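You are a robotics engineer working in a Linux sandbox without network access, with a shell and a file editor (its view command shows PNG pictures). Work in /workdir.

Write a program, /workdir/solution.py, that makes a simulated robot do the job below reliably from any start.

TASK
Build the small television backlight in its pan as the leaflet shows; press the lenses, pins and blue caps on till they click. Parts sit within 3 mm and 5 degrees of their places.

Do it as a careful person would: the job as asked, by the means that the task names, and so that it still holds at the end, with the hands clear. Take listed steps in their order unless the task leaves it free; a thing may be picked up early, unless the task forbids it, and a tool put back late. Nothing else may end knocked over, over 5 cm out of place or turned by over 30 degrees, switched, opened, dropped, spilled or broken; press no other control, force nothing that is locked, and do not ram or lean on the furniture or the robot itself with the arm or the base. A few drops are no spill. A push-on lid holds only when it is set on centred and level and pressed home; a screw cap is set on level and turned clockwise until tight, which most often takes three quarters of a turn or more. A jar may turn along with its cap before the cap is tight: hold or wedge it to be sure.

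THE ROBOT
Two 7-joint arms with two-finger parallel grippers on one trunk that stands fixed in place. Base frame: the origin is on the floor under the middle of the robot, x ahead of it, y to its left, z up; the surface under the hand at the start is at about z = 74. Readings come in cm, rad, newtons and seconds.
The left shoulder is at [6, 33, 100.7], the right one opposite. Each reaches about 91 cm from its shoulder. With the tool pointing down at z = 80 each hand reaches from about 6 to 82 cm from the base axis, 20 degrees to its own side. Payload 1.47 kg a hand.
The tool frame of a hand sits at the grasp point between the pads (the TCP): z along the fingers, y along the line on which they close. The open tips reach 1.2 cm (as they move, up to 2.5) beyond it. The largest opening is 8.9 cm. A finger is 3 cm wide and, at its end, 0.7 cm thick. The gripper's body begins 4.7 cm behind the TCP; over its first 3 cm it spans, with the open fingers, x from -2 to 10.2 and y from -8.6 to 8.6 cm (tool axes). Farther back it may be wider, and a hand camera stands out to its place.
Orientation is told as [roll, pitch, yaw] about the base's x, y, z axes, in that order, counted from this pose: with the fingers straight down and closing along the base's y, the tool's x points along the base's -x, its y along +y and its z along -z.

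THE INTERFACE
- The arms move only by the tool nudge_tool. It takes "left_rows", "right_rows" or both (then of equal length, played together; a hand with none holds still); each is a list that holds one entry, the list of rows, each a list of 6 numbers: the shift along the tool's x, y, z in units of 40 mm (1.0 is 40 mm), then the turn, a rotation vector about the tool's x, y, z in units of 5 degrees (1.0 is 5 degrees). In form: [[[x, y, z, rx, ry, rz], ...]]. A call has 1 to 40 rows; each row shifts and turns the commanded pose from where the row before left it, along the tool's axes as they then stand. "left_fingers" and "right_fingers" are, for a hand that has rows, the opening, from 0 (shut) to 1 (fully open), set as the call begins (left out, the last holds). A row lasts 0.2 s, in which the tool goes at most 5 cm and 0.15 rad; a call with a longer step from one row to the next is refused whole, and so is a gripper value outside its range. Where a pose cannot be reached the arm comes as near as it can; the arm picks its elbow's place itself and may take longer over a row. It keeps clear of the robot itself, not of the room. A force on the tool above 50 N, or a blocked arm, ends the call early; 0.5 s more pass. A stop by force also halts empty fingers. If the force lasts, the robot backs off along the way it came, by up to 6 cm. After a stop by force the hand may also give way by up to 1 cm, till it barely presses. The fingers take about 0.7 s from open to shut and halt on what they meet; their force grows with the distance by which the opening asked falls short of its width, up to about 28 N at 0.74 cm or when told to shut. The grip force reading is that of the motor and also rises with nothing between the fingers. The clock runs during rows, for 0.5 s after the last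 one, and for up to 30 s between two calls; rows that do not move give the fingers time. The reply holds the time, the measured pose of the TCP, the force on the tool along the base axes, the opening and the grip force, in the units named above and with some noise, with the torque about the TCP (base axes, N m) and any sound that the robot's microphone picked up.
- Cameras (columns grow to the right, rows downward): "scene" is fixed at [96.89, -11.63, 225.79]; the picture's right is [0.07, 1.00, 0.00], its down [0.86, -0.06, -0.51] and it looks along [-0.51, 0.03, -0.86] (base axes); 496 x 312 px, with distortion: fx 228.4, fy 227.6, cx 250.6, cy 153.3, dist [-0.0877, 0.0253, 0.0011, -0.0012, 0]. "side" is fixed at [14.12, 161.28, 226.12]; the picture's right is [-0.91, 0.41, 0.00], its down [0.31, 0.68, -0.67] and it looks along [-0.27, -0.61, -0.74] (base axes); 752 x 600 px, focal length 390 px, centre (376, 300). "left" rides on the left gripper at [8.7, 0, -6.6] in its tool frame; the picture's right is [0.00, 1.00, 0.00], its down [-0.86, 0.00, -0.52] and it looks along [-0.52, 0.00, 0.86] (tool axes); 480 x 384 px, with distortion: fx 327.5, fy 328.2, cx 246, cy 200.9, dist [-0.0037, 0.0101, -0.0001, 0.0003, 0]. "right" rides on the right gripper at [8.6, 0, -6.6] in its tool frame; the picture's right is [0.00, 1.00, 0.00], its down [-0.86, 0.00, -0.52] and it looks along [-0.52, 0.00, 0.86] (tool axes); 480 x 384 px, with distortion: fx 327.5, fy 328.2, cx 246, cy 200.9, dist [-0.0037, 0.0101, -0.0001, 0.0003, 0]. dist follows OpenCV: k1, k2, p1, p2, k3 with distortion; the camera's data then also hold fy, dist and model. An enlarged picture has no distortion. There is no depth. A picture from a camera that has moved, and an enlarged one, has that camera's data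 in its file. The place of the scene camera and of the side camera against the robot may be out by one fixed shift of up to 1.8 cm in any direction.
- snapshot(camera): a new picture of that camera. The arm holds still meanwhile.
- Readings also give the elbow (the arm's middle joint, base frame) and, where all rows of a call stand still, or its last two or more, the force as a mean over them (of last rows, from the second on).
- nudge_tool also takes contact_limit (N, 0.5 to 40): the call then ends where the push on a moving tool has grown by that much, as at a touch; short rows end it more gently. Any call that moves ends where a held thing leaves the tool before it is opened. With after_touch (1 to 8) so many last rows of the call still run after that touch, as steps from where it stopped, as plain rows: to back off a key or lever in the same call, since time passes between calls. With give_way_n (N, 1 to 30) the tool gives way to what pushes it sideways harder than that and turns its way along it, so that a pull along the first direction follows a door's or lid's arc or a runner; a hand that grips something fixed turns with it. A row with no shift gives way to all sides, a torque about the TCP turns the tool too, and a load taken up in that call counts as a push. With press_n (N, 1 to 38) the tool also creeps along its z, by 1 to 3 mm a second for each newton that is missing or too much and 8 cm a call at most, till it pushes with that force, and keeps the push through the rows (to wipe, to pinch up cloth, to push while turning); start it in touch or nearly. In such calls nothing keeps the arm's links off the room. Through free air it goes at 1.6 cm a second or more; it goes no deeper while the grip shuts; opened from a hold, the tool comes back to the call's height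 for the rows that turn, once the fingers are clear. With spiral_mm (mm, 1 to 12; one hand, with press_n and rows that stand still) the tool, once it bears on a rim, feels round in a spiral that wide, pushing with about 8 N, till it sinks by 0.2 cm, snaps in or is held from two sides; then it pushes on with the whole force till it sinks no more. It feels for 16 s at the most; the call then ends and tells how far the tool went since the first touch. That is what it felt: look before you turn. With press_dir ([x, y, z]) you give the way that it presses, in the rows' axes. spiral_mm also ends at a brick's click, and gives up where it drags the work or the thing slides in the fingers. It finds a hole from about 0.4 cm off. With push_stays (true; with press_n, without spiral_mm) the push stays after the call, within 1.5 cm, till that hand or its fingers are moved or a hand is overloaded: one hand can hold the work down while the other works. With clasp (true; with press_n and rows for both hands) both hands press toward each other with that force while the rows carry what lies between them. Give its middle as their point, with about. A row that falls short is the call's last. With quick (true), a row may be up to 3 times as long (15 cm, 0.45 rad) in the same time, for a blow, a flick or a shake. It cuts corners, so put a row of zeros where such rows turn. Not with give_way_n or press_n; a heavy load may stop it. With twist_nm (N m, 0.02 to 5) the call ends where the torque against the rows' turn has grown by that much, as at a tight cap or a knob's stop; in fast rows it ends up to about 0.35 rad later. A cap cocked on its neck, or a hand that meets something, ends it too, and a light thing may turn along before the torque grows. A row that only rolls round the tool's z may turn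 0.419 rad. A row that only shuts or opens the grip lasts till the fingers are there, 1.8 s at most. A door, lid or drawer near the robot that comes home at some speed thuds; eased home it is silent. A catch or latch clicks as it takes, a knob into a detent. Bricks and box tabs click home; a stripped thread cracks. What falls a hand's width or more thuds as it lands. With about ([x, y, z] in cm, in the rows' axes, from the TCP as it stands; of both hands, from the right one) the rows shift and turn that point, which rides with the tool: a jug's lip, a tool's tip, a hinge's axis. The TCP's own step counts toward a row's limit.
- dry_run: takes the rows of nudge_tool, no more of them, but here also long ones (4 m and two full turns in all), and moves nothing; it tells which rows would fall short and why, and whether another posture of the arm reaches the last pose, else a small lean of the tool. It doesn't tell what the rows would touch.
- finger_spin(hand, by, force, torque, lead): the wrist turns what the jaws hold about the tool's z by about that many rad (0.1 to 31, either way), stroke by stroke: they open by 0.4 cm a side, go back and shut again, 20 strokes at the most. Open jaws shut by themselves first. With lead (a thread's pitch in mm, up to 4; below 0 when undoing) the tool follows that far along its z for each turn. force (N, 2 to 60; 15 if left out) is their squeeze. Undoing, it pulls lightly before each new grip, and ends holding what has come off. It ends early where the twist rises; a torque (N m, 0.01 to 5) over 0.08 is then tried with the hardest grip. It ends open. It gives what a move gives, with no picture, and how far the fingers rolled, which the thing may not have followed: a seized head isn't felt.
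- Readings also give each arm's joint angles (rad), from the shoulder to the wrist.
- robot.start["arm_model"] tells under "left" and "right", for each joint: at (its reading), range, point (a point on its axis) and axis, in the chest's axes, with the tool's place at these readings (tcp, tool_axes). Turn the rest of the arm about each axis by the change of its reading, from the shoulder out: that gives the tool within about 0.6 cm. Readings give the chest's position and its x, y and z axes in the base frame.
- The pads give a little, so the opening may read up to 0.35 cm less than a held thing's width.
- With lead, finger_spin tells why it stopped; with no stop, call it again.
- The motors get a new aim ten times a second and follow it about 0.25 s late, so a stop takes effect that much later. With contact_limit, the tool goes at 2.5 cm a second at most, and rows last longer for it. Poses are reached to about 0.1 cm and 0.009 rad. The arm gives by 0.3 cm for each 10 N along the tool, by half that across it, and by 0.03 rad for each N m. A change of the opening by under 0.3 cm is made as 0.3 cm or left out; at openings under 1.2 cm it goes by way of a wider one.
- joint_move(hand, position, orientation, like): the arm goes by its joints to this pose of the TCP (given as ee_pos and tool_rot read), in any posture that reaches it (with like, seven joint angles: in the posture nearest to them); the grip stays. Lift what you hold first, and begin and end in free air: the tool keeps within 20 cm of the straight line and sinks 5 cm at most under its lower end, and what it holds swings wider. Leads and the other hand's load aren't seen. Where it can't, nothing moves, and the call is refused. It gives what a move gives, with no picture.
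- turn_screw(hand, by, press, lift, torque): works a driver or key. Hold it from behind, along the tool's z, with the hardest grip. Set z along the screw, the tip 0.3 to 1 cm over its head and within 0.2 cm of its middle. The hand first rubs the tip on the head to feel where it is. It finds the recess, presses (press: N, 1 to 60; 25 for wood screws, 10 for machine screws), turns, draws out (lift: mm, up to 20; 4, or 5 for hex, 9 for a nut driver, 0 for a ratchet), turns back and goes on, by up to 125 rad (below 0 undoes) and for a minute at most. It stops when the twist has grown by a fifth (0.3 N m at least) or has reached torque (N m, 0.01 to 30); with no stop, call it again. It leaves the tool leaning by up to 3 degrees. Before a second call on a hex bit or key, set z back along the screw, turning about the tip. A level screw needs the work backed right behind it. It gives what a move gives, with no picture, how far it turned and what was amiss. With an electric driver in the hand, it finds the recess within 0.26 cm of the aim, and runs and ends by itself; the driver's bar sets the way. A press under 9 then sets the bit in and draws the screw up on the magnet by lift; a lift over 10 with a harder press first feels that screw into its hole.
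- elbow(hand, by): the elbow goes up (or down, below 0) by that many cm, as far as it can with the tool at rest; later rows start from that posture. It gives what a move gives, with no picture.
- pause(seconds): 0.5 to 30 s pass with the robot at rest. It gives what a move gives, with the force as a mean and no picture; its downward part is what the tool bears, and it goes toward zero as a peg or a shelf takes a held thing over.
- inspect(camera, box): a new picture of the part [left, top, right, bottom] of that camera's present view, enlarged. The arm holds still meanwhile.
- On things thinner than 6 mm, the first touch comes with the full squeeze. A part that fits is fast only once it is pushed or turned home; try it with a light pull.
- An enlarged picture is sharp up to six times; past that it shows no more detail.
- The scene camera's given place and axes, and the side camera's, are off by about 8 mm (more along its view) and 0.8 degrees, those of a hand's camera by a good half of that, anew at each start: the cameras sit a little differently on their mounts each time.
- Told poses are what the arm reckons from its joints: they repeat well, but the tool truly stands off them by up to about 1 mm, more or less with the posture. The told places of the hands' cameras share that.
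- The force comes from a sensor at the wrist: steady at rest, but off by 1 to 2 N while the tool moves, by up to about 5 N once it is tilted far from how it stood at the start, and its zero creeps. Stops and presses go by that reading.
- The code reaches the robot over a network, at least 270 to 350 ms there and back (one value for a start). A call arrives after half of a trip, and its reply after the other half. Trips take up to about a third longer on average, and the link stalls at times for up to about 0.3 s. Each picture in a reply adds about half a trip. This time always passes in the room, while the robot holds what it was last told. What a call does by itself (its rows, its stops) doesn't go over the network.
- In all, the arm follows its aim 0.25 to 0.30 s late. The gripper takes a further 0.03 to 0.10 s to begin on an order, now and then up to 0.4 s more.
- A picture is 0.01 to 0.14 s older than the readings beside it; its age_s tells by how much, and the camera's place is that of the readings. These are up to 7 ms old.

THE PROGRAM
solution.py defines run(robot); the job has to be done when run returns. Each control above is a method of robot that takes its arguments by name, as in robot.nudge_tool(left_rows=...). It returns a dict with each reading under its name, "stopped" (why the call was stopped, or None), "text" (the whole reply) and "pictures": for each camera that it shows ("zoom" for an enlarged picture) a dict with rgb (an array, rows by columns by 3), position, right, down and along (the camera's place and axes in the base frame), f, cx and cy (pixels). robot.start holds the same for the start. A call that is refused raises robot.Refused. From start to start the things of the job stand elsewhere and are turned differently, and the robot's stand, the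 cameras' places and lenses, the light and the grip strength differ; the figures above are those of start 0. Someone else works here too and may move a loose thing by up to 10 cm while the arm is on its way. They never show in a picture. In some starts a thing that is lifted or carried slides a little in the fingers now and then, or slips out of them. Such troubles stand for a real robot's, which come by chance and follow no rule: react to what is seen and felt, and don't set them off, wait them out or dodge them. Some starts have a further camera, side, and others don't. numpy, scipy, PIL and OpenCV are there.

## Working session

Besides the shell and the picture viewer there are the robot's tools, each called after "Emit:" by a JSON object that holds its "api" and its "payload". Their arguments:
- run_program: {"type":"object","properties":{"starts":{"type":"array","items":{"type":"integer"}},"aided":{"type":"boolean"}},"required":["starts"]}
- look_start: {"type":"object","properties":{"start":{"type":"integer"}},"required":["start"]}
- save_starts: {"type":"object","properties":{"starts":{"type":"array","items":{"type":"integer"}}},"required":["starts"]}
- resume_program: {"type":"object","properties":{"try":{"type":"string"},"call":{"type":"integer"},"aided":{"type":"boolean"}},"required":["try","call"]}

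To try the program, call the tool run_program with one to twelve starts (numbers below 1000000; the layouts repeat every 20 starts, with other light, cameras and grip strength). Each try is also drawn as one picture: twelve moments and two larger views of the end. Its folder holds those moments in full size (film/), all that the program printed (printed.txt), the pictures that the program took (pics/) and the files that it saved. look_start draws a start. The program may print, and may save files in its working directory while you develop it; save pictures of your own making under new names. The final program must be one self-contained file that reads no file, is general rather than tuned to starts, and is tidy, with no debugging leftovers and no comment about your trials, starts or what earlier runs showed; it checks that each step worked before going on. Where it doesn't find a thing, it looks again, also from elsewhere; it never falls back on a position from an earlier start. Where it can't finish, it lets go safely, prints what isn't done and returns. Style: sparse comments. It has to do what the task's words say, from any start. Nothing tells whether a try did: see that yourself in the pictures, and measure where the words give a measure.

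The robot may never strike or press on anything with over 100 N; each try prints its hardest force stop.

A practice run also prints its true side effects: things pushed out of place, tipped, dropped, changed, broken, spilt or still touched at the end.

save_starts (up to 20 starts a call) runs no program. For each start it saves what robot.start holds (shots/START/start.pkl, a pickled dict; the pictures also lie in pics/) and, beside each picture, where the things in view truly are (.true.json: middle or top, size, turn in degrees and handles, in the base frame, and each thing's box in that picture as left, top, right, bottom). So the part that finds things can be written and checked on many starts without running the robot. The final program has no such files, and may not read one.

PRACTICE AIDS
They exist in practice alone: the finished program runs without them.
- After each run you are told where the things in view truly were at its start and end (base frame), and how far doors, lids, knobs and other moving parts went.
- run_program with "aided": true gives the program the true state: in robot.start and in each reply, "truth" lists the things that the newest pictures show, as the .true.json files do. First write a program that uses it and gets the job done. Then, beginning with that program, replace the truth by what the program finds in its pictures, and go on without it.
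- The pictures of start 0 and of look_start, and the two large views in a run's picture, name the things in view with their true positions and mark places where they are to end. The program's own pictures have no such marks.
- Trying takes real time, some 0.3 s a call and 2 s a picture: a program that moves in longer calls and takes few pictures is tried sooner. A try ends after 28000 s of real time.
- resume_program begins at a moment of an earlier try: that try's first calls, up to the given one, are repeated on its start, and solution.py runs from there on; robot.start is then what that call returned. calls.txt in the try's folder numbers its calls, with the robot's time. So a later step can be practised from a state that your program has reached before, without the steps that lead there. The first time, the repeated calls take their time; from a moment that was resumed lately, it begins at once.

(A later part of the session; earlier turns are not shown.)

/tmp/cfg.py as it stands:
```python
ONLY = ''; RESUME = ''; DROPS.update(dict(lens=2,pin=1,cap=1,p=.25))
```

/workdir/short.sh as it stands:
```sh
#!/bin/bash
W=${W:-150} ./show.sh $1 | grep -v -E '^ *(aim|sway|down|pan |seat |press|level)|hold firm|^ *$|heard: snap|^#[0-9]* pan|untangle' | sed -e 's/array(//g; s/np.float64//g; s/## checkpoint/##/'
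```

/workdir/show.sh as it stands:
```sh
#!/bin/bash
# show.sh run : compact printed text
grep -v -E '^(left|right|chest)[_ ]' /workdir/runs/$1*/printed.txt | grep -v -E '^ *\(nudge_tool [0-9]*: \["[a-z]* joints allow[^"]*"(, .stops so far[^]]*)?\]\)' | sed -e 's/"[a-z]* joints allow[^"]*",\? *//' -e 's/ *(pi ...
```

```bash
cd /workdir && python3 dev/rv.py 027_start96 4 0.8 130-132 143-147 149 176-177 >/dev/null 2>&1; cat dev/rv.py
```

```text
# helpers to replay a run's pictures: V=load('015'); V[k] is the View of picture k
import sys,glob,pickle,json,gzip; sys.path.insert(0,'/workdir/dev')
from shapefit import *
def load(run):
    d=glob.glob(f'/workdir/runs/{run}*')[0]
    fs=[f for f in sorted(glob.glob(d+'/pics/*.png'),key=lambda f:int(f.split('/')[-1].split('_')[0])) if '/000_' not in f]
    class L(dict):
        def __missing__(s,k):
            _,side,pose,tool,f,c,dist,width=[c for c in cams if c[0]==k][0][:8]
            last=[c for c in cams if c[1]==side][-1]; P=Pose(*tool)@Pose(*last[3]).inv()@Pose(*last[2]); pose=(P.p,P.R); R=pose[1]
            v=View(dict(rgb=cv2.imread(fs[k-1-skip])[...,::-1],f=f[0],fy=f[1],cx=c[0]+.5,cy=c[1]+.5,dist=dist,position=pose[0],right=R[:,0],down=R[:,1],along=R[:,2]))
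            v.tool=Pose(*tool); v.width=width; v.side=side
            for low,high in hand_boxes(width)[:8]: v.cover(v.tool(box_points(low-.02,high+.02,9.0)))
            s[k]=v; return v
    cams=pickle.load(open(d+'/cams.pkl','rb')); skip=cams[-1][0]-len(fs)
    o=L(); o.dir=d; o.n=cams[-1][0]; return o
def sheet(run,ks,cols=3,scale=1.0,out='/workdir/out/m.png'):
    V=load(run); ims=[]
    for k in ks:
        im=cv2.resize(V[k].rgb,None,fx=scale,fy=scale,interpolation=cv2.INTER_AREA if scale<1 else cv2.INTER_CUBIC); cv2.putText(im,str(k),(4,16),0,.55,(255,0,0),2); ims.append(im)
    save(out,ims,cols)
if __name__=='__main__':
    a=sys.argv; ks=[]
    for t in a[4:]: ks+=list(range(int(t.split('-')[0]),int(t.split('-')[-1])+1))
    sheet(a[1],ks,int(a[2]),float(a[3]))
```

View /workdir/out/m.png

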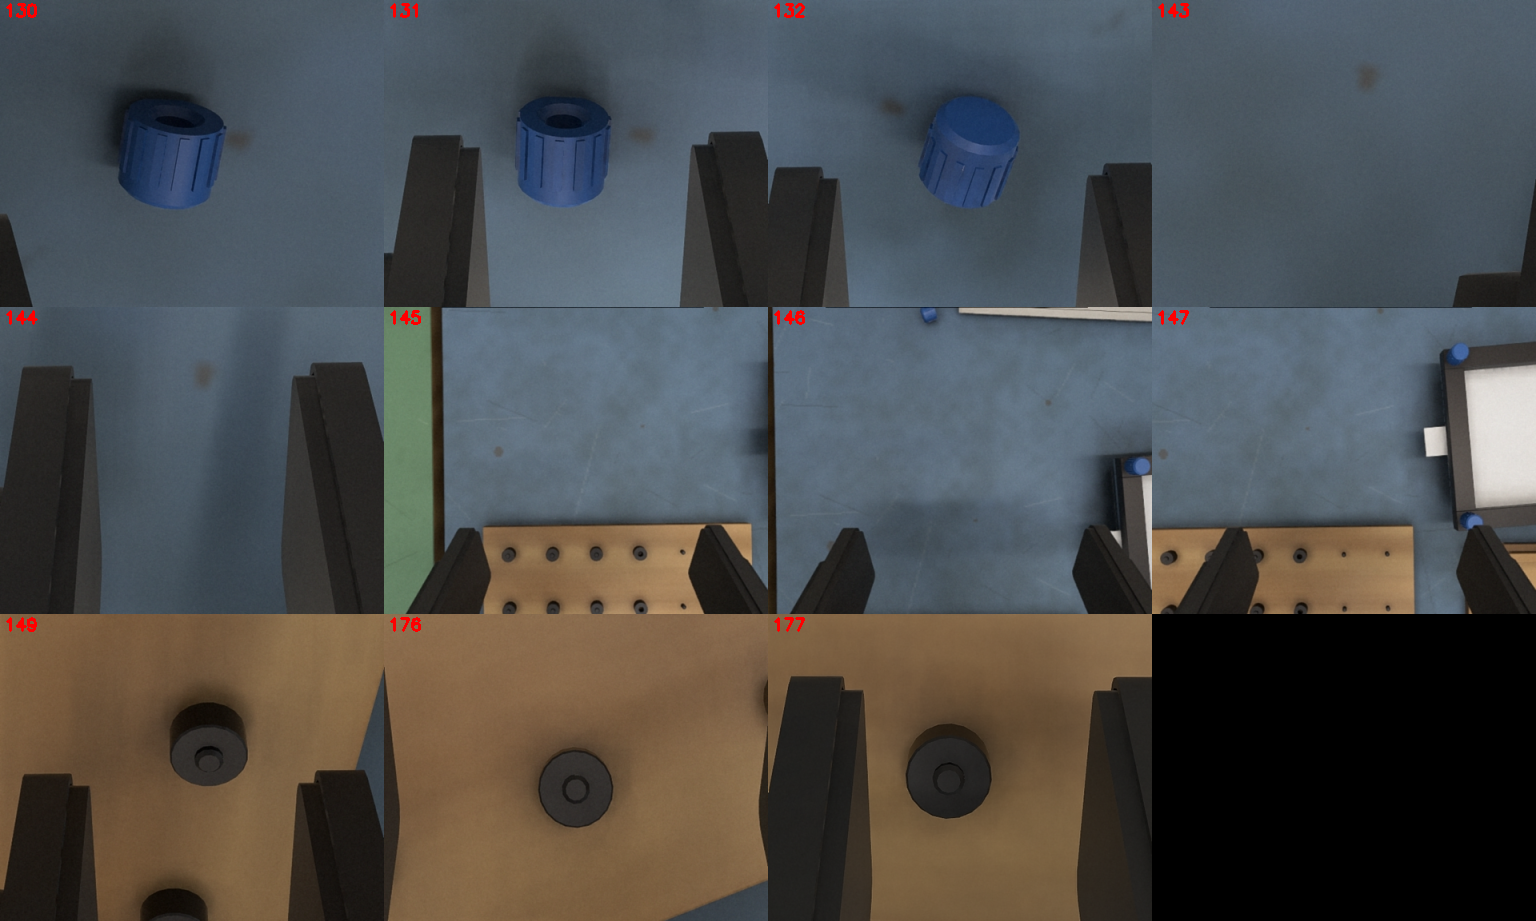

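```bash
cd /workdir && ./short.sh 027_start69 | grep -v -E "^#[0-9]+ *$|grounded" | sed -n '7,34p' | cut -c1-170; echo; ./short.sh 027_start76 | grep -v -E "^#[0-9]+ *$|grounded" | sed -n '3,26p'| cut -c1-170
```

```text
## 50 t 120 done 1
#18 strip .87 2 [ 55.57 -37.25 74.07] .91
strip: there is no room for the fingers
## 58 t 136 done 1
#19 #20 strip .92 2 [ 56.69 -40.85 74.02] 4.38
 pick strip right fit 2.9 [ 56.6 -40.9 76.8] [21. 29. .]
 short .20 True width 1.80 [. 1.3 3.6]
#24 seated .66 pan .94 [[-.03, .04, .06], [-.03, .05, .07], [-.01, .04, -.12], [-.01, .05, -.12]]
## 81 t 177 done 2
 drag strip right [ 56.13 -37.29 76.99] [-4.87 20. . ] [ 57.99 -37.85 74.15] 0
#25 #26 strip .86 2 [ 57.61 -37.89 73.98] .48
 pick strip right fit 2.8 [ 56.4 -39.2 76.7] [47. 22. .]
 short .19 True width 1.77 [-1.3 2. 4.1]
 draw out [-.42 -.79 . ]
 (nudge_tool 107: ['heard: thud', 'stopped in row 9 (right hand): the held thing left the tool; the commanded pose is now the measured one'])
strip: it slipped out of the fingers
#30 #31 #32 search strip []
#33 #34 #35 #36 #37 #38 #39 #40 #41 #42 search strip []
#43 #44 #45 #46 #47 #48 (nudge_tool 150: ['right hand out of reach, approached as far as the arm can: row 14 (row 14: joint 1 at its end (1 is at the 
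 (nudge_tool 151: ['right hand out of reach, approached as far as the arm can: row 1 (row 1: joint 1 at its end (1 is at the shoulder); short by .9 cm
#49 #50 #51 #52 #53 #54 #55 #56 #57 #58 #59 search strip []
## 172 t 338 done 2
#60 #61 #62 #63 #64 #65 #66 #67 #68 #69 search strip [([ 60.5, -28.8, 75.9]), (.6))]
 TRUE? ([68.5, -16.3, 75.1], 175, -60.0) False
#70 #71 strip .42 0 [ 60.33 -28.88 75.9 ] 25.46
 TRUE ([68.5, -16.3, 75.1], 175, -60.0)
strip: it isn't where it was seen
#72 #73 #74 search strip [([ 76.6, -19.3, 75. ]), (.73))]

#11 #12 strip .8 2 [72.3 6.74 74.35] 3.87
 pick strip left fit .9 [70.2 7. 77.1] [-7. 29. -.]
 short -.02 False width 1.79 [ . -.4 -.2]
 set down [47.87 16.42 76.5 ] [-90. 32.75 1.99] .00
## 43 t 113 done 0
#14 #15 strip .9 2 [47.89 13.85 73.9 ] .41
 pick strip right fit 2.4 [47.9 11.7 76.8] [91. 29. .]
 short .17 True width 1.79 [-1.8 -.9 4.8]
 (nudge_tool 63: ['stopped in row 6 (right hand): the held thing left the tool; the commanded pose is now the measured one'])
strip: it slipped out of the fingers
#19 #20 #21 search strip [([68.2, -8.8, 74.6]), (.43))]
## 70 t 159 done 0
#22 #23 strip .7 2 [68.18 -8.85 74.46] 14.40
strip: there is no room for the fingers
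## 74 t 168 done 0
#24 #25 strip .94 2 [64.05 7.1 73.97] .85
strip: there is no room for the fingers
## 78 t 176 done 0
#26 #27 strip .94 2 [ 48.81 -25.3 73.97] .31
 pick strip right fit 4.3 [ 49. -25.9 76.7] [-68. 15. .]
 short .16 True width 1.76 [-.7 .6 5.3]
#31 seated .79 pan .79 [[.06, .12, -.18], [.06, .12, -.18], [.04, .12, -.03], [.04, .12, -.03]]
## 102 t 221 done 1
#32 #33 strip .7 2 [68.18 -8.82 74.48] 14.42
```

```bash
cd /workdir && ./short.sh 027_start63 | grep -v -E "^#[0-9]+ *$|^##" | sed -n '2,62p' | cut -c1-150
```

```text
#11 #12 strip .86 2 [53.6 -8.98 75.49] 6.79
 grounded -.17
 pick strip left fit 1.8 [53.8 -8.9 78.4] [-17. 23. -4.]
 (nudge_tool 36: ['stopped in row 3 (left hand): the held thing left the tool; the commanded pose is now the measured one'])
 short .05 False width .00 [-.1 .1 .1]
strip: the fingers didn't close on it
#13 #14 strip .82 0 [ 60.18 -29.47 73.93] 3.74
 grounded .0
strip: there is no room for the fingers
#15 #16 strip .88 2 [ 57.82 -36.21 73.94] .94
 grounded .0
 pick strip right fit 3.3 [ 57.6 -38.3 76.8] [84. 29. -.]
 short .30 True width 1.79 [1.4 .6 3.4]
#20 seated .73 pan .89 [[.02, -.02, .02], [.02, -.03, .03], [-.0, -.02, -.28], [-.0, -.02, -.28]]
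#21 #22 strip .19 0 [53.46 -9.28 76.3 ] 2.73
 TRUE ([53.2, -9.9, 75.6], 8, -104.0)
strip: it isn't where it was seen
#23 #24 #25 search strip [([53.2, -9.9, 75.5]), (.9))]
#26 #27 strip .9 2 [53.27 -9.99 75.43] 8.36
 grounded -.26
 TRUE ([53.2, -9.9, 75.6], 8, -104.0)
 pick strip left fit 2.0 [51. -9.2 78.8] [-14. 14. -3.]
 short -.01 False width .00 [ .2 .1 -.1]
strip: the fingers didn't close on it
#28 #29 strip .18 0 [ 53.15 -10.25 75.75] 23.11
 TRUE ([53.2, -9.9, 75.6], 9, -121.0)
strip: it isn't where it was seen
#30 #31 #32 search strip [([ 53.1, -10. , 75.5]), (.91))]
#33 #34 strip .87 2 [ 53.18 -10.04 75.54] 8.50
 grounded -.16
 TRUE ([53.2, -9.9, 75.6], 9, -121.0)
 pick strip left fit 2.2 [52.6 -9.4 78.6] [-29. 22. -6.]
 (nudge_tool 113: ['stopped in row 3 (left hand): the held thing left the tool; the commanded pose is now the measured one'])
 short .01 False width .00 [ . -.1 . ]
strip: the fingers didn't close on it
#35 #36 strip .18 1 [ 53.03 -10.43 75.51] 24.87
 TRUE ([52.6, -10.9, 75.7], 9, -115.0)
strip: it isn't where it was seen
#37 #38 #39 search strip [([ 52.6, -11. , 75.6]), (.89))]
#40 #41 strip .9 2 [ 52.65 -11.07 75.59] 9.44
 grounded -.2
 TRUE ([52.6, -10.9, 75.7], 9, -115.0)
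 pick strip left fit 2.3 [50.6 -9.8 78.9] [-24. 14. -5.]
 short .02 False width .00 [-.2 . -.1]
strip: the fingers didn't close on it
#42 #43 strip .9 2 [ 52.68 -11.09 75.59] 8.84
 grounded -.2
 TRUE ([52.7, -11.0, 75.7], 9, -114.0)
 pick strip left fit 4.0 [ 53. -11. 78.5] [-22. 21. -5.]
 (nudge_tool 147: ['stopped in row 3 (left hand): the held thing left the tool; the commanded pose is now the measured one'])
 short .02 False width .00 [-.3 -.4 .7]
strip: the fingers didn't close on it
#44 large .74 [ 55.99 -38.06 74.15] .66
 pick frame right fit .2 [ 50.1 -43.4 76.9] [-82. -. .]
 short .03 False width 1.60 [ .1 -.2 .2]
 set down [ 61.57 -51.08 76.78] [ . -. -.11] .00
#46 #47 strip .83 2 [ 60.15 -29.3 74.11] 2.93
 grounded .0
 pick strip right fit 2.3 [ 58.5 -28. 76.8] [-37. 29. -.]
 short .18 True width 1.76 [-.8 -.6 4.8]
 (nudge_tool 176: ['stopped in row 5 (right hand): the held thing left the tool; the commanded pose is now the measured one'])
```

```bash
cd /workdir && python3 dev/rv.py 027_start69 4 0.8 18 25-32 >/dev/null 2>&1; sed -n '/drag strip/,/slipped/p' runs/027_start69/printed.txt | cut -c1-170 | head -30
```

```text
   drag strip right [ 56.13 -37.29  76.99] [-4.87 20.    0.  ] [ 57.99 -37.85  74.15] 0
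         (pic 25 call 91)
         (pic 26 call 93)
      strip 0.86 2 [ 57.61 -37.89  73.98] 0.4842277180343194
      level 0.86 [ 57.62 -37.88  74.  ]
      grounded 0.0
   pick strip right fit 2.8 [ 56.4 -39.2  76.7] [47. 22.  0.]
      short 0.19 True width 1.77 [-1.3  2.   4.1]
      draw out [-0.42 -0.79  0.  ]
         (pic 27 call 102)
      hold firm 0.84 [-0.03  0.08  0.  ] -1.06 loose 0.85 [-0.03  0.07 -0.02] [-0.69 -0.04  0.87]
         (pic 28 call 105)
      hold firm 0.62 [-0. -0.  0.] -0.01 loose 0.64 [-0.    0.   -0.04] [ 0.83 -0.85  0.33]
         (pic 29 call 106)
      pan 0.52 [ 0.01 -0.02  0.09] -0.08 0.03
         (nudge_tool 107: ['heard: thud', 'stopped in row 9 (right hand): the held thing left the tool; the commanded pose is now the measured one'])
strip: it slipped out of the fingers
```

View /workdir/out/m.png

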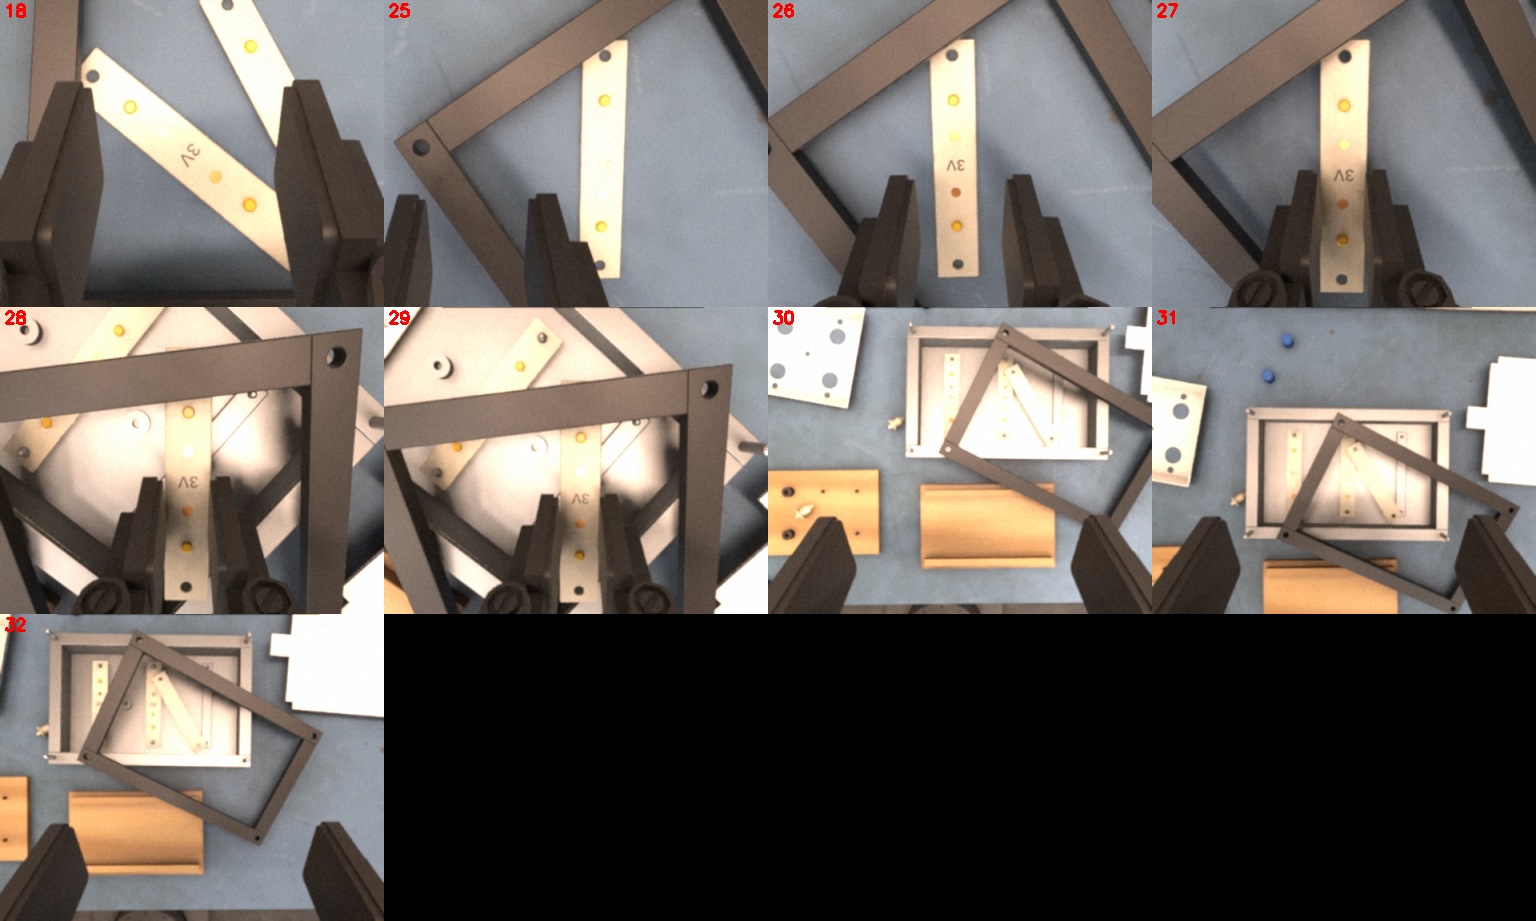

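```bash
cd /workdir && wc -l src/*.py && cat mk.sh build.sh short.sh
```

```text
   115 src/10_geometry.py
    60 src/20_view.py
   182 src/22_edges.py
   117 src/24_parts.py
    56 src/25_heights.py
   325 src/26_survey.py
   114 src/28_bench.py
   268 src/30_hand.py
   391 src/34_grasps.py
   119 src/40_moves.py
   165 src/42_measure.py
   354 src/44_job.py
  2266 total
#!/bin/bash
# mk.sh "only kinds" [resume state file] ["lens=2,pin=1,p=.4" injected drops] : dev build
cd /workdir; echo "ONLY = '$1'; RESUME = '$2'; DROPS.update(dict($3))" > /tmp/cfg.py; ./build.sh dev/p_dev.py /tmp/cfg.py ${@:4}
#!/bin/bash
# build.sh [extra files]: concatenates src/*.py (or only those below 40 when extras are given) into solution.py
cd /workdir
python3 - "$@" <<'PY'
import sys,glob
fs=sorted(glob.glob('src/*.py'))
out='\n\n\n'.join(open(f).read().strip('\n') for f in fs+sys.argv[1:])+'\n'
compile(out,'solution.py','exec'); open('solution.py','w').write(out); print(len(out.split('\n')),'lines')
PY
#!/bin/bash
W=${W:-150} ./show.sh $1 | grep -v -E '^ *(aim|sway|down|pan |seat |press|level)|hold firm|^ *$|heard: snap|^#[0-9]* pan|untangle' | sed -e 's/array(//g; s/np.float64//g; s/## checkpoint/##/'
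```

```bash
cd /workdir && cat src/44_job.py
```

```text
HOVER = 3.5
STEPS = (STRIP, LENS, REFLECTOR, PIN, DIFFUSER, FRAME, CAP)
TIME_LIMIT = 3000.0


class Job(Crew):
    def free_seats(self, kind):
        taken = [t.seat.p for t in self.bench.all(kind) if t.seat is not None]
        return [seat for seat in SEATS[kind][0] if all(norm(flat(seat.p - p)) > 1 for p in taken)]

    def plan(self, thing, seats, present=None, heights=None):
        return plan_pick(self.arms, heights or self.bench.heights(thing), thing, self.bench.pan.pose, seats, present)

    def install(self, kind):
        """Fits all the parts of a kind; returns whether they are in."""
        bench = self.bench
        for _ in range(8 + 5 * COUNTS[kind]):
            if not self.free_seats(kind) or max(arm.reply["time"] for arm in self.arms) > TIME_LIMIT:
                break
            if not bench.loose(kind) and not self.search(kind):
                break
            thing = min(bench.loose(kind), key=lambda t: t.tries - 0.5 * t.pose.p[2] + 0.002 * norm(t.pose.p - bench.pan.pose.p))
            if thing.cramped:
                self.attempt(self.make_room, thing)
            self.attempt(self.fit_part, thing)
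            self.checkpoint()  # DEV
        return not self.free_seats(kind)

    def attempt(self, step, thing):
        """Does a step with the thing; after a setback the hands are emptied and a lost part is looked for."""
        try:
            if thing in self.bench.things:
                step(thing)
        except (Setback, self.robot.Refused) as setback:
            print(f"{thing.kind.name}: {setback}")
            thing.tries += 1
            thing.cramped = isinstance(setback, Cramped)
            if isinstance(setback, Lost):
                self.bench.forget(setback.thing)
                self.search(setback.thing.kind, setback.thing.middle)
            elif self.busy and self.busy.load:
                self.attempt(self.put_back, self.busy.load)

    def fit_part(self, thing):
        """Takes the thing and fits it, or sets it down where it can be taken better."""
        kind, bench = thing.kind, self.bench
        arm = self.pick(thing, self.free_seats(kind))
        self.feel(arm)
        for again in range(4 * (arm.grasp.use != "turn")):
            choice = plan_seat(arm, bench.heights(thing), bench.pan.pose, kind, arm.hold, arm.width, self.free_seats(kind))
            if not choice:
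                break
            target = self.sight(arm, *choice[1:])
            if self.push_home(arm, target):
                return self.leave(arm, choice[1] @ lying(0, 0, 0, choice[2]))
            if again and kind in (LENS, CAP) and arm.at(arm.hold.p)[2] < target.p[2] + 0.45:
                return self.tamp(arm, target, choice[1])
            arm.rise(2.0, 0.5)
            self.feel(arm)
            if kind is FRAME:
                self.find_pan(arm)
        self.set_down(arm)

    def move_aside(self, thing, spared=()):
        arm = self.pick(thing, [])
        self.feel(arm)
        self.set_down(arm, spared)

    def make_room(self, thing):
        """Drags the thing out of its corner, or else moves away a loose part that is in the way."""
        bench, seats = self.bench, self.free_seats(thing.kind)
        thing.cramped = False
        if self.plan(thing, seats):
            return
        drag = (thing.kind is STRIP or thing.kind.round) and plan_drag(self.arms, bench, thing, seats)
        if not drag or drag[0] > 40:
            for other in self.neighbours(thing):
                if self.plan(thing, seats, heights=bench.heights(thing, other)) and self.plan(other, []):
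                    return self.move_aside(other, [thing])
        if drag:
            self.drag(thing, *drag[1:])

    def neighbours(self, thing):
        """The loose parts near the thing on which it doesn't rest, the nearest first."""
        bench, under = self.bench, thing.pose(thing.kind.underside)
        apart = lambda other: np.linalg.norm(other.pose(other.kind.underside) - thing.middle, axis=1).min()
        near = [t for kind in (STRIP, LENS, PIN, CAP, FRAME, REFLECTOR) for t in bench.loose(kind) if t is not thing and apart(t) < 8]
        rises = {t: Heights(bench.level, [t]).at(under) for t in near}
        bears = lambda t: np.mean((rises[t] > bench.table) & (np.abs(rises[t] - under[:, 2]) < 0.3)) > 0.02
        return sorted([t for t in near if not bears(t)], key=apart)

    def drag(self, thing, steps, arm, tool, width):
        print("   drag", thing.kind.name, arm.side, tool.p, attitude(tool.R), steps[-1](thing.middle), round(steps[-1].yaw))  # DEV
        self.travel(arm, tool.shifted(HOVER * UP), width)
        arm.lower(HOVER - 0.8, 0.5, 4.0) or arm.lower(1.4, 0.09, 2.0)
        arm.press(4.0, 4)
        arm.press(4.0, 1, [step @ arm.goal for step in steps])
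        arm.rise(HOVER, 0.7)
        thing.stops.append(thing.middle)
        thing.pose = steps[int(0.93 * len(steps))] @ thing.pose

    def clear_rim(self):
        """Moves the caps that the diffuser and the frame would put out of reach."""
        bench = self.bench
        while bench.missing(CAP) > 0 and self.search(CAP):
            pass
        for _ in range(3):
            for cap in bench.loose(CAP):
                later = Heights(bench.ground, [t for t in bench.things if t is not cap and t.kind not in (DIFFUSER, FRAME)] + self.covers())
                beyond = np.abs(bench.pan.pose.inv()(cap.middle)[:2]) - (11.3, 7.3)
                if beyond.max() < 2.5 or not self.plan(cap, [], heights=later):
                    self.attempt(self.move_aside, cap)

    def covers(self):
        return [Thing(kind, self.bench.pan.pose @ SEATS[kind][0][0]) for kind in (DIFFUSER, FRAME)]

    def examine(self, arm, thing, hover, width):
        """Looks at the thing on the way to the hover pose and from it."""
        kind, poses = thing.kind, [hover]
        if not thing.views and (kind.round or kind is STRIP):
            aside = unit(flat(hover.R[:, 1])) * np.sign(hover.R[:, 1] @ (arm.shoulder - hover.p))
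            back = 0.12 * max(attitude(hover.R)[1] - 20, 0) * unit(flat(hover.R[:, 0]))
            poses.insert(0, hover.shifted(5.5 * aside + 2 * UP - back))
        heights = self.bench.heights()
        for pose in poses:
            self.travel(arm, pose.shifted(max(0.0, 0.8 - arm.clearance(heights, pose, width, width)) * UP), width)
            thing.views = thing.views[-2:] + [arm.picture(thing.pose(kind.hull), 1.3)]
        found = remeasure(thing, self.bench.heights(thing), 0.1 * (self.bench.failures(kind, thing.middle) == 1))
        if found is None:
            raise Lost(thing, "it isn't where it was seen")
        thing.pose, thing.measured = found, True

    def approach(self, thing, seats):
        """Looks closely at the thing till it is clear how to take it; returns the arm and the grasp."""
        plan, thing.views = self.plan(thing, seats), []
        for _ in range(4):
            if plan:
                arm, tool, width = plan[1], thing.pose @ plan[2].pose, plan[2].wide
            else:
                arm, width = self.nearest(thing.middle), 4.0
                tool = by_corner(thing.middle + 2 * UP, aim(arm.bearing(thing.middle), 42), 42, width)
            self.examine(arm, thing, tool.shifted(HOVER * UP), width)
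            plan = self.plan(thing, seats, (arm, tool))
            if not plan:
                raise Cramped("there is no room for the fingers")
            step = tool.inv() @ thing.pose @ plan[2].pose
            if plan[1] is arm and norm(step.p) < 3.2 and norm(rotvec_of(step.R)) < 0.45:
                break
        print("   pick", thing.kind.name, plan[1].side, plan[2].use, round(plan[0], 1), (thing.pose @ plan[2].pose).p.round(1), attitude((thing.pose @ plan[2].pose).R).round())  # DEV
        return plan[1:]

    def pick(self, thing, seats):
        """Takes the thing; returns the arm that has it."""
        arm, grasp = self.approach(thing, seats)
        tool, tips = thing.pose @ grasp.pose, vec(0, 0, 2.5)
        thing.missed.append(tool)
        self.travel(arm, tool.shifted(HOVER * UP), grasp.wide)
        short = lambda: arm.at(tips)[2] - tool(tips)[2]
        touched = arm.lower(HOVER - 0.7, 0.5, 4.0)
        if not touched:
            arm.settle(tool.shifted(0.7 * UP), tips[None], 0.12)
            touched = arm.lower(short() + 0.15 * grasp.thin, 0.09, 2.0)
            if not touched and short() > 0.06:
                touched = arm.lower(short(), 0.06, 2.0)
            if grasp.thin and touched:
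                arm.play([arm.goal.shifted(0.25 * arm.down)])
            elif grasp.thin:
                arm.rise(0.15)
        if short() < grasp.give + 0.25:
            if touched:
                arm.grip(grasp.width - 0.1)
            arm.grip(0)
        print("      short %.2f %s width %.2f" % (short(), touched, arm.width), arm.force)  # DEV
        if abs(arm.width - grasp.width) > 0.45 + 0.5 * (grasp.use == "shift") * (arm.width > grasp.width) or arm.asked:
            arm.grip(max(grasp.wide, arm.width + 0.4))
            arm.rise(HOVER)
            if thing.pose.score < 0.62 and thing.kind.round and len(thing.missed) > 1:
                thing.measured = False
                raise Lost(thing, "the fingers don't find it")
            raise Setback("the fingers didn't close on it")
        arm.take(thing, grasp)
        if thing.kind is STRIP:
            self.draw_out(arm)
        arm.rise(2.0, 0.5)
        return arm

    def draw_out(self, arm):
        """Draws the gripped strip out from under whatever lies on it."""
        heights = self.bench.heights(arm.load)
        gap = lambda shift: arm.clearance(heights, arm.at.shifted(shift), arm.width, arm.width)
        for way in ways_out(heights, arm.load)[1]:
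            if min(gap(way / 2), gap(way)) > min(gap(0), 0) - 0.1:
                print("      draw out", way)  # DEV
                return arm.move(arm.goal.shifted(0.3 * UP), arm.goal.shifted(way + 0.3 * UP), step=0.4, contact_limit=10.0)

    def feel(self, arm, points=()):
        """Looks at how the load sits in the fingers; returns the view, which also shows the points."""
        arm.check_load()
        kind = arm.load.kind
        view = arm.picture(np.vstack([(arm.at @ arm.hold)(kind.hull), *points]), 0.9)
        arm.hold = measure_hold(view, kind, arm.hold)
        return view

    def sight(self, arm, seat, yaw):
        """Looks at the held part beside its seat; returns the pose in which it is to end."""
        kind, bench = arm.load.kind, self.bench
        for second in (False, True):
            target = bench.pan.pose @ seat @ lying(0, 0, 0, yaw)
            self.travel(arm, lookout(arm, bench.heights(arm.load), target))
            close = self.feel(arm, [target(kind.hull)])
            view = arm.picture() if kind.round or kind is STRIP else close
            for v in (view, close):
                shroud(v, kind, arm.at @ arm.hold)
            pan = measure_pan([view], bench, 0.0 if kind is FRAME else 1.0)
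            print("      pan %.2f" % pan.score, pan.p - bench.pan.pose.p, round(pan.yaw - bench.pan.pose.yaw, 2), round(angle(pan.axis, UP), 2))  # DEV
            near = norm(pan.p - bench.pan.pose.p) < 0.4
            if pan.score > (0.4 if second else 0.6 if near else 0.7):
                bench.move_pan(pan)
                break
            if not second:
                self.find_pan(arm)
        target = measure_seat(close, bench, kind, bench.pan.pose @ seat) @ lying(0, 0, 0, yaw)
        bench.move_pan(lying(*bench.pan.pose.p[:2], bench.table, bench.pan.pose.yaw))
        now = arm.goal.R @ arm.hold.R
        return Pose(target.p, upright(now[:, 2]).T @ now if kind.round else rot_z(target.yaw))

    def find_pan(self, arm):
        bench = self.bench
        built = Kind(PAN.name, landmarks(bench), [PAN.hull], RIM)
        views = []
        for distance, aside in ((28, 0), (34, 7)):
            self.cross(arm, arm.facing(bench.pan.pose.p + aside * EY, 0, 28, distance, -8))
            views.append(arm.picture())
            if arm.load:
                shroud(views[-1], arm.load.kind, arm.at @ arm.hold)
        others = [t.pose.p for t in bench.things if t.kind in (BOARD, REST, BLOCK)]
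        for pose in find_large(views, built, bench.table, others):
            print("      pan found %.2f" % pose.score, pose.p - bench.pan.pose.p, pose.yaw)  # DEV
            if pose.score > 0.62 and norm(pose.p - bench.pan.pose.p) < 12:
                bench.move_pan(lying(*pose.p[:2], bench.table, bench.pan.pose.yaw + wrap(pose.yaw - bench.pan.pose.yaw, 180)))

    def push_home(self, arm, target):
        """Lowers the held part onto its seat; returns whether it got there."""
        kind = arm.load.kind
        entry, drop = SEATS[kind][1:3]
        above = target.shifted((entry + 0.3) * UP) @ arm.hold.inv()
        arm.move(above.shifted((1.9 if kind is STRIP else 1.0) * UP), above, step=1.0)
        arm.settle(above, arm.hold(kind.hull), 0.06 if kind.round else 0.09)
        arm.check_load()
        print("      aim", attitude(above.R).round(), arm.at(arm.hold.p) - above(arm.hold.p), np.degrees(rotvec_of(arm.at.R @ above.R.T)))  # DEV
        height = lambda: arm.at(arm.hold.p)[2] - target.p[2]
        arm.clicked = False
        if kind.round:
            arm.lower(height() + 0.2, 0.1, 3.0)
            print("      down", round(height(), 2))  # DEV
            for astray in (height() > {LENS: 0.45, PIN: 0.38, CAP: 0.75}[kind], True):
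                if not arm.clicked:
                    if astray:
                        arm.circle(0.22)
                        print("      circled", round(height(), 2))  # DEV
                    arm.click()
                    print("      press", arm.clicked, arm.at(arm.hold.p) - target.p)  # DEV
            return arm.clicked
        if kind is not REFLECTOR:
            arm.lower(0.85, 0.04, 5.0, 0.1)
            print("      sway", round(height(), 2), arm.force)  # DEV
        arm.lower(height() + 0.2, 0.12, 4.0)
        print("      down", round(height(), 2), arm.force)  # DEV
        if kind is STRIP and height() > drop + 0.2:
            arm.circle(0.22)
            arm.lower(height() + 0.2, 0.12, 4.0)
            print("      circled", round(height(), 2), arm.force)  # DEV
        return height() < drop + 0.2

    def tamp(self, arm, target, seat):
        """Lets go of a part that is on its seat, and presses it home from above with the shut fingertips."""
        thing = arm.load
        arm.release(SEATS[thing.kind][3])
        arm.rise(HOVER, 0.7)
        thing.pose = target
        az, tilt, _ = attitude(arm.goal.R)
        tool = by_corner(target.p + rot_z(az) @ vec(-0.15, 0, thing.kind.hull[:, 2].max()), aim(az, max(tilt, 8)), 8, 0.0)
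        arm.move(tool.shifted(2.0 * UP), step=1.0, width=0)
        arm.move(tool.shifted(0.9 * UP), step=0.5)
        arm.settle(tool.shifted(0.9 * UP), vec(0, 0, 2.5)[None], 0.1)
        arm.lower(1.2, 0.1, 3.0)
        arm.click()
        print("      tamp", arm.clicked, arm.at.p - tool.p)  # DEV
        arm.rise(HOVER, 0.7)
        if not arm.clicked:
            raise Setback("it doesn't click")
        thing.seat = seat

    def leave(self, arm, seat):
        """Lets the part go and checks that it sits in its seat."""
        thing, kind, bench = arm.load, arm.load.kind, self.bench
        arm.release(SEATS[kind][3])
        arm.rise(HOVER)
        thing.pose = bench.pan.pose @ seat
        if not kind.round:
            if kind is not STRIP:
                self.cross(arm, arm.facing(thing.pose.p, 0, 28, 26, -3))
            view = arm.picture(thing.pose(kind.hull), 3.5)
            found = fit([view], kind.shape, thing.pose, (0.3, 0.3, 0.1, 1, 1, 1.5), (0.8, 0.4, 0.2, 0.1))
            shroud(view, kind, found)
            pan = measure_pan([view], bench)
            pan = pan if pan.score > 0.6 and kind in (STRIP, REFLECTOR) else bench.pan.pose
            misses = (pan.inv() @ found)(kind.hull[::2]) - seat(kind.hull[::2])
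            print("      seated %.2f pan %.2f" % (found.score, getattr(pan, "score", 0)), misses.round(2).tolist())  # DEV
            if found.score < 0.4:
                raise Lost(thing, "it isn't in its place")
            if np.abs(misses[:, :2]).max() > 0.45:
                thing.pose = found
                raise Setback("it doesn't sit right")
            if kind in (DIFFUSER, FRAME):
                bench.move_pan(lying(*found.p[:2], bench.table, found.yaw - seat.yaw))
        thing.seat = seat

    def set_down(self, arm, spared=()):
        bench = self.bench
        tool = plan_rest(arm, self.nearest(bench.pan.pose.p), bench, [*spared, *self.covers()])
        print("   set down", tool.p, attitude(tool.R), angle((tool @ arm.hold).axis, UP))  # DEV
        self.travel(arm, tool.shifted(2.0 * UP))
        arm.load.missed = []
        self.let_go(arm, 2.0)

    def put_back(self, thing):
        arm = self.busy
        back = self.cross(arm, arm.origin.shifted(2.0 * UP), margin=3.0)
        self.let_go(arm, 2.0 if back else arm.at.p[2] - self.bench.table)

    def let_go(self, arm, depth):
        """Lowers the load till it rests, and leaves it there."""
        arm.lower(depth - 0.5, 0.4, 4.0) or arm.lower(1.0, 0.06, 1.5)
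        arm.load.pose = fallen(arm.load.kind, arm.at @ arm.hold)
        arm.release(1.0)
        arm.rise(HOVER, 0.7)

    def build(self):
        """Does the steps in their order; returns the kinds that are not all in."""
        self.survey()
        for k, kind in enumerate(STEPS):
            if kind is DIFFUSER:
                self.clear_rim()
            if not self.bench.all(PAN) or not self.install(kind):
                return STEPS[k:]
        return ()


def run(robot):
    job = Job(robot)
    undone = job.build()
    job.park()
    print("Not done: " + ", ".join(kind.name for kind in undone) if undone else "The backlight is built.")
```

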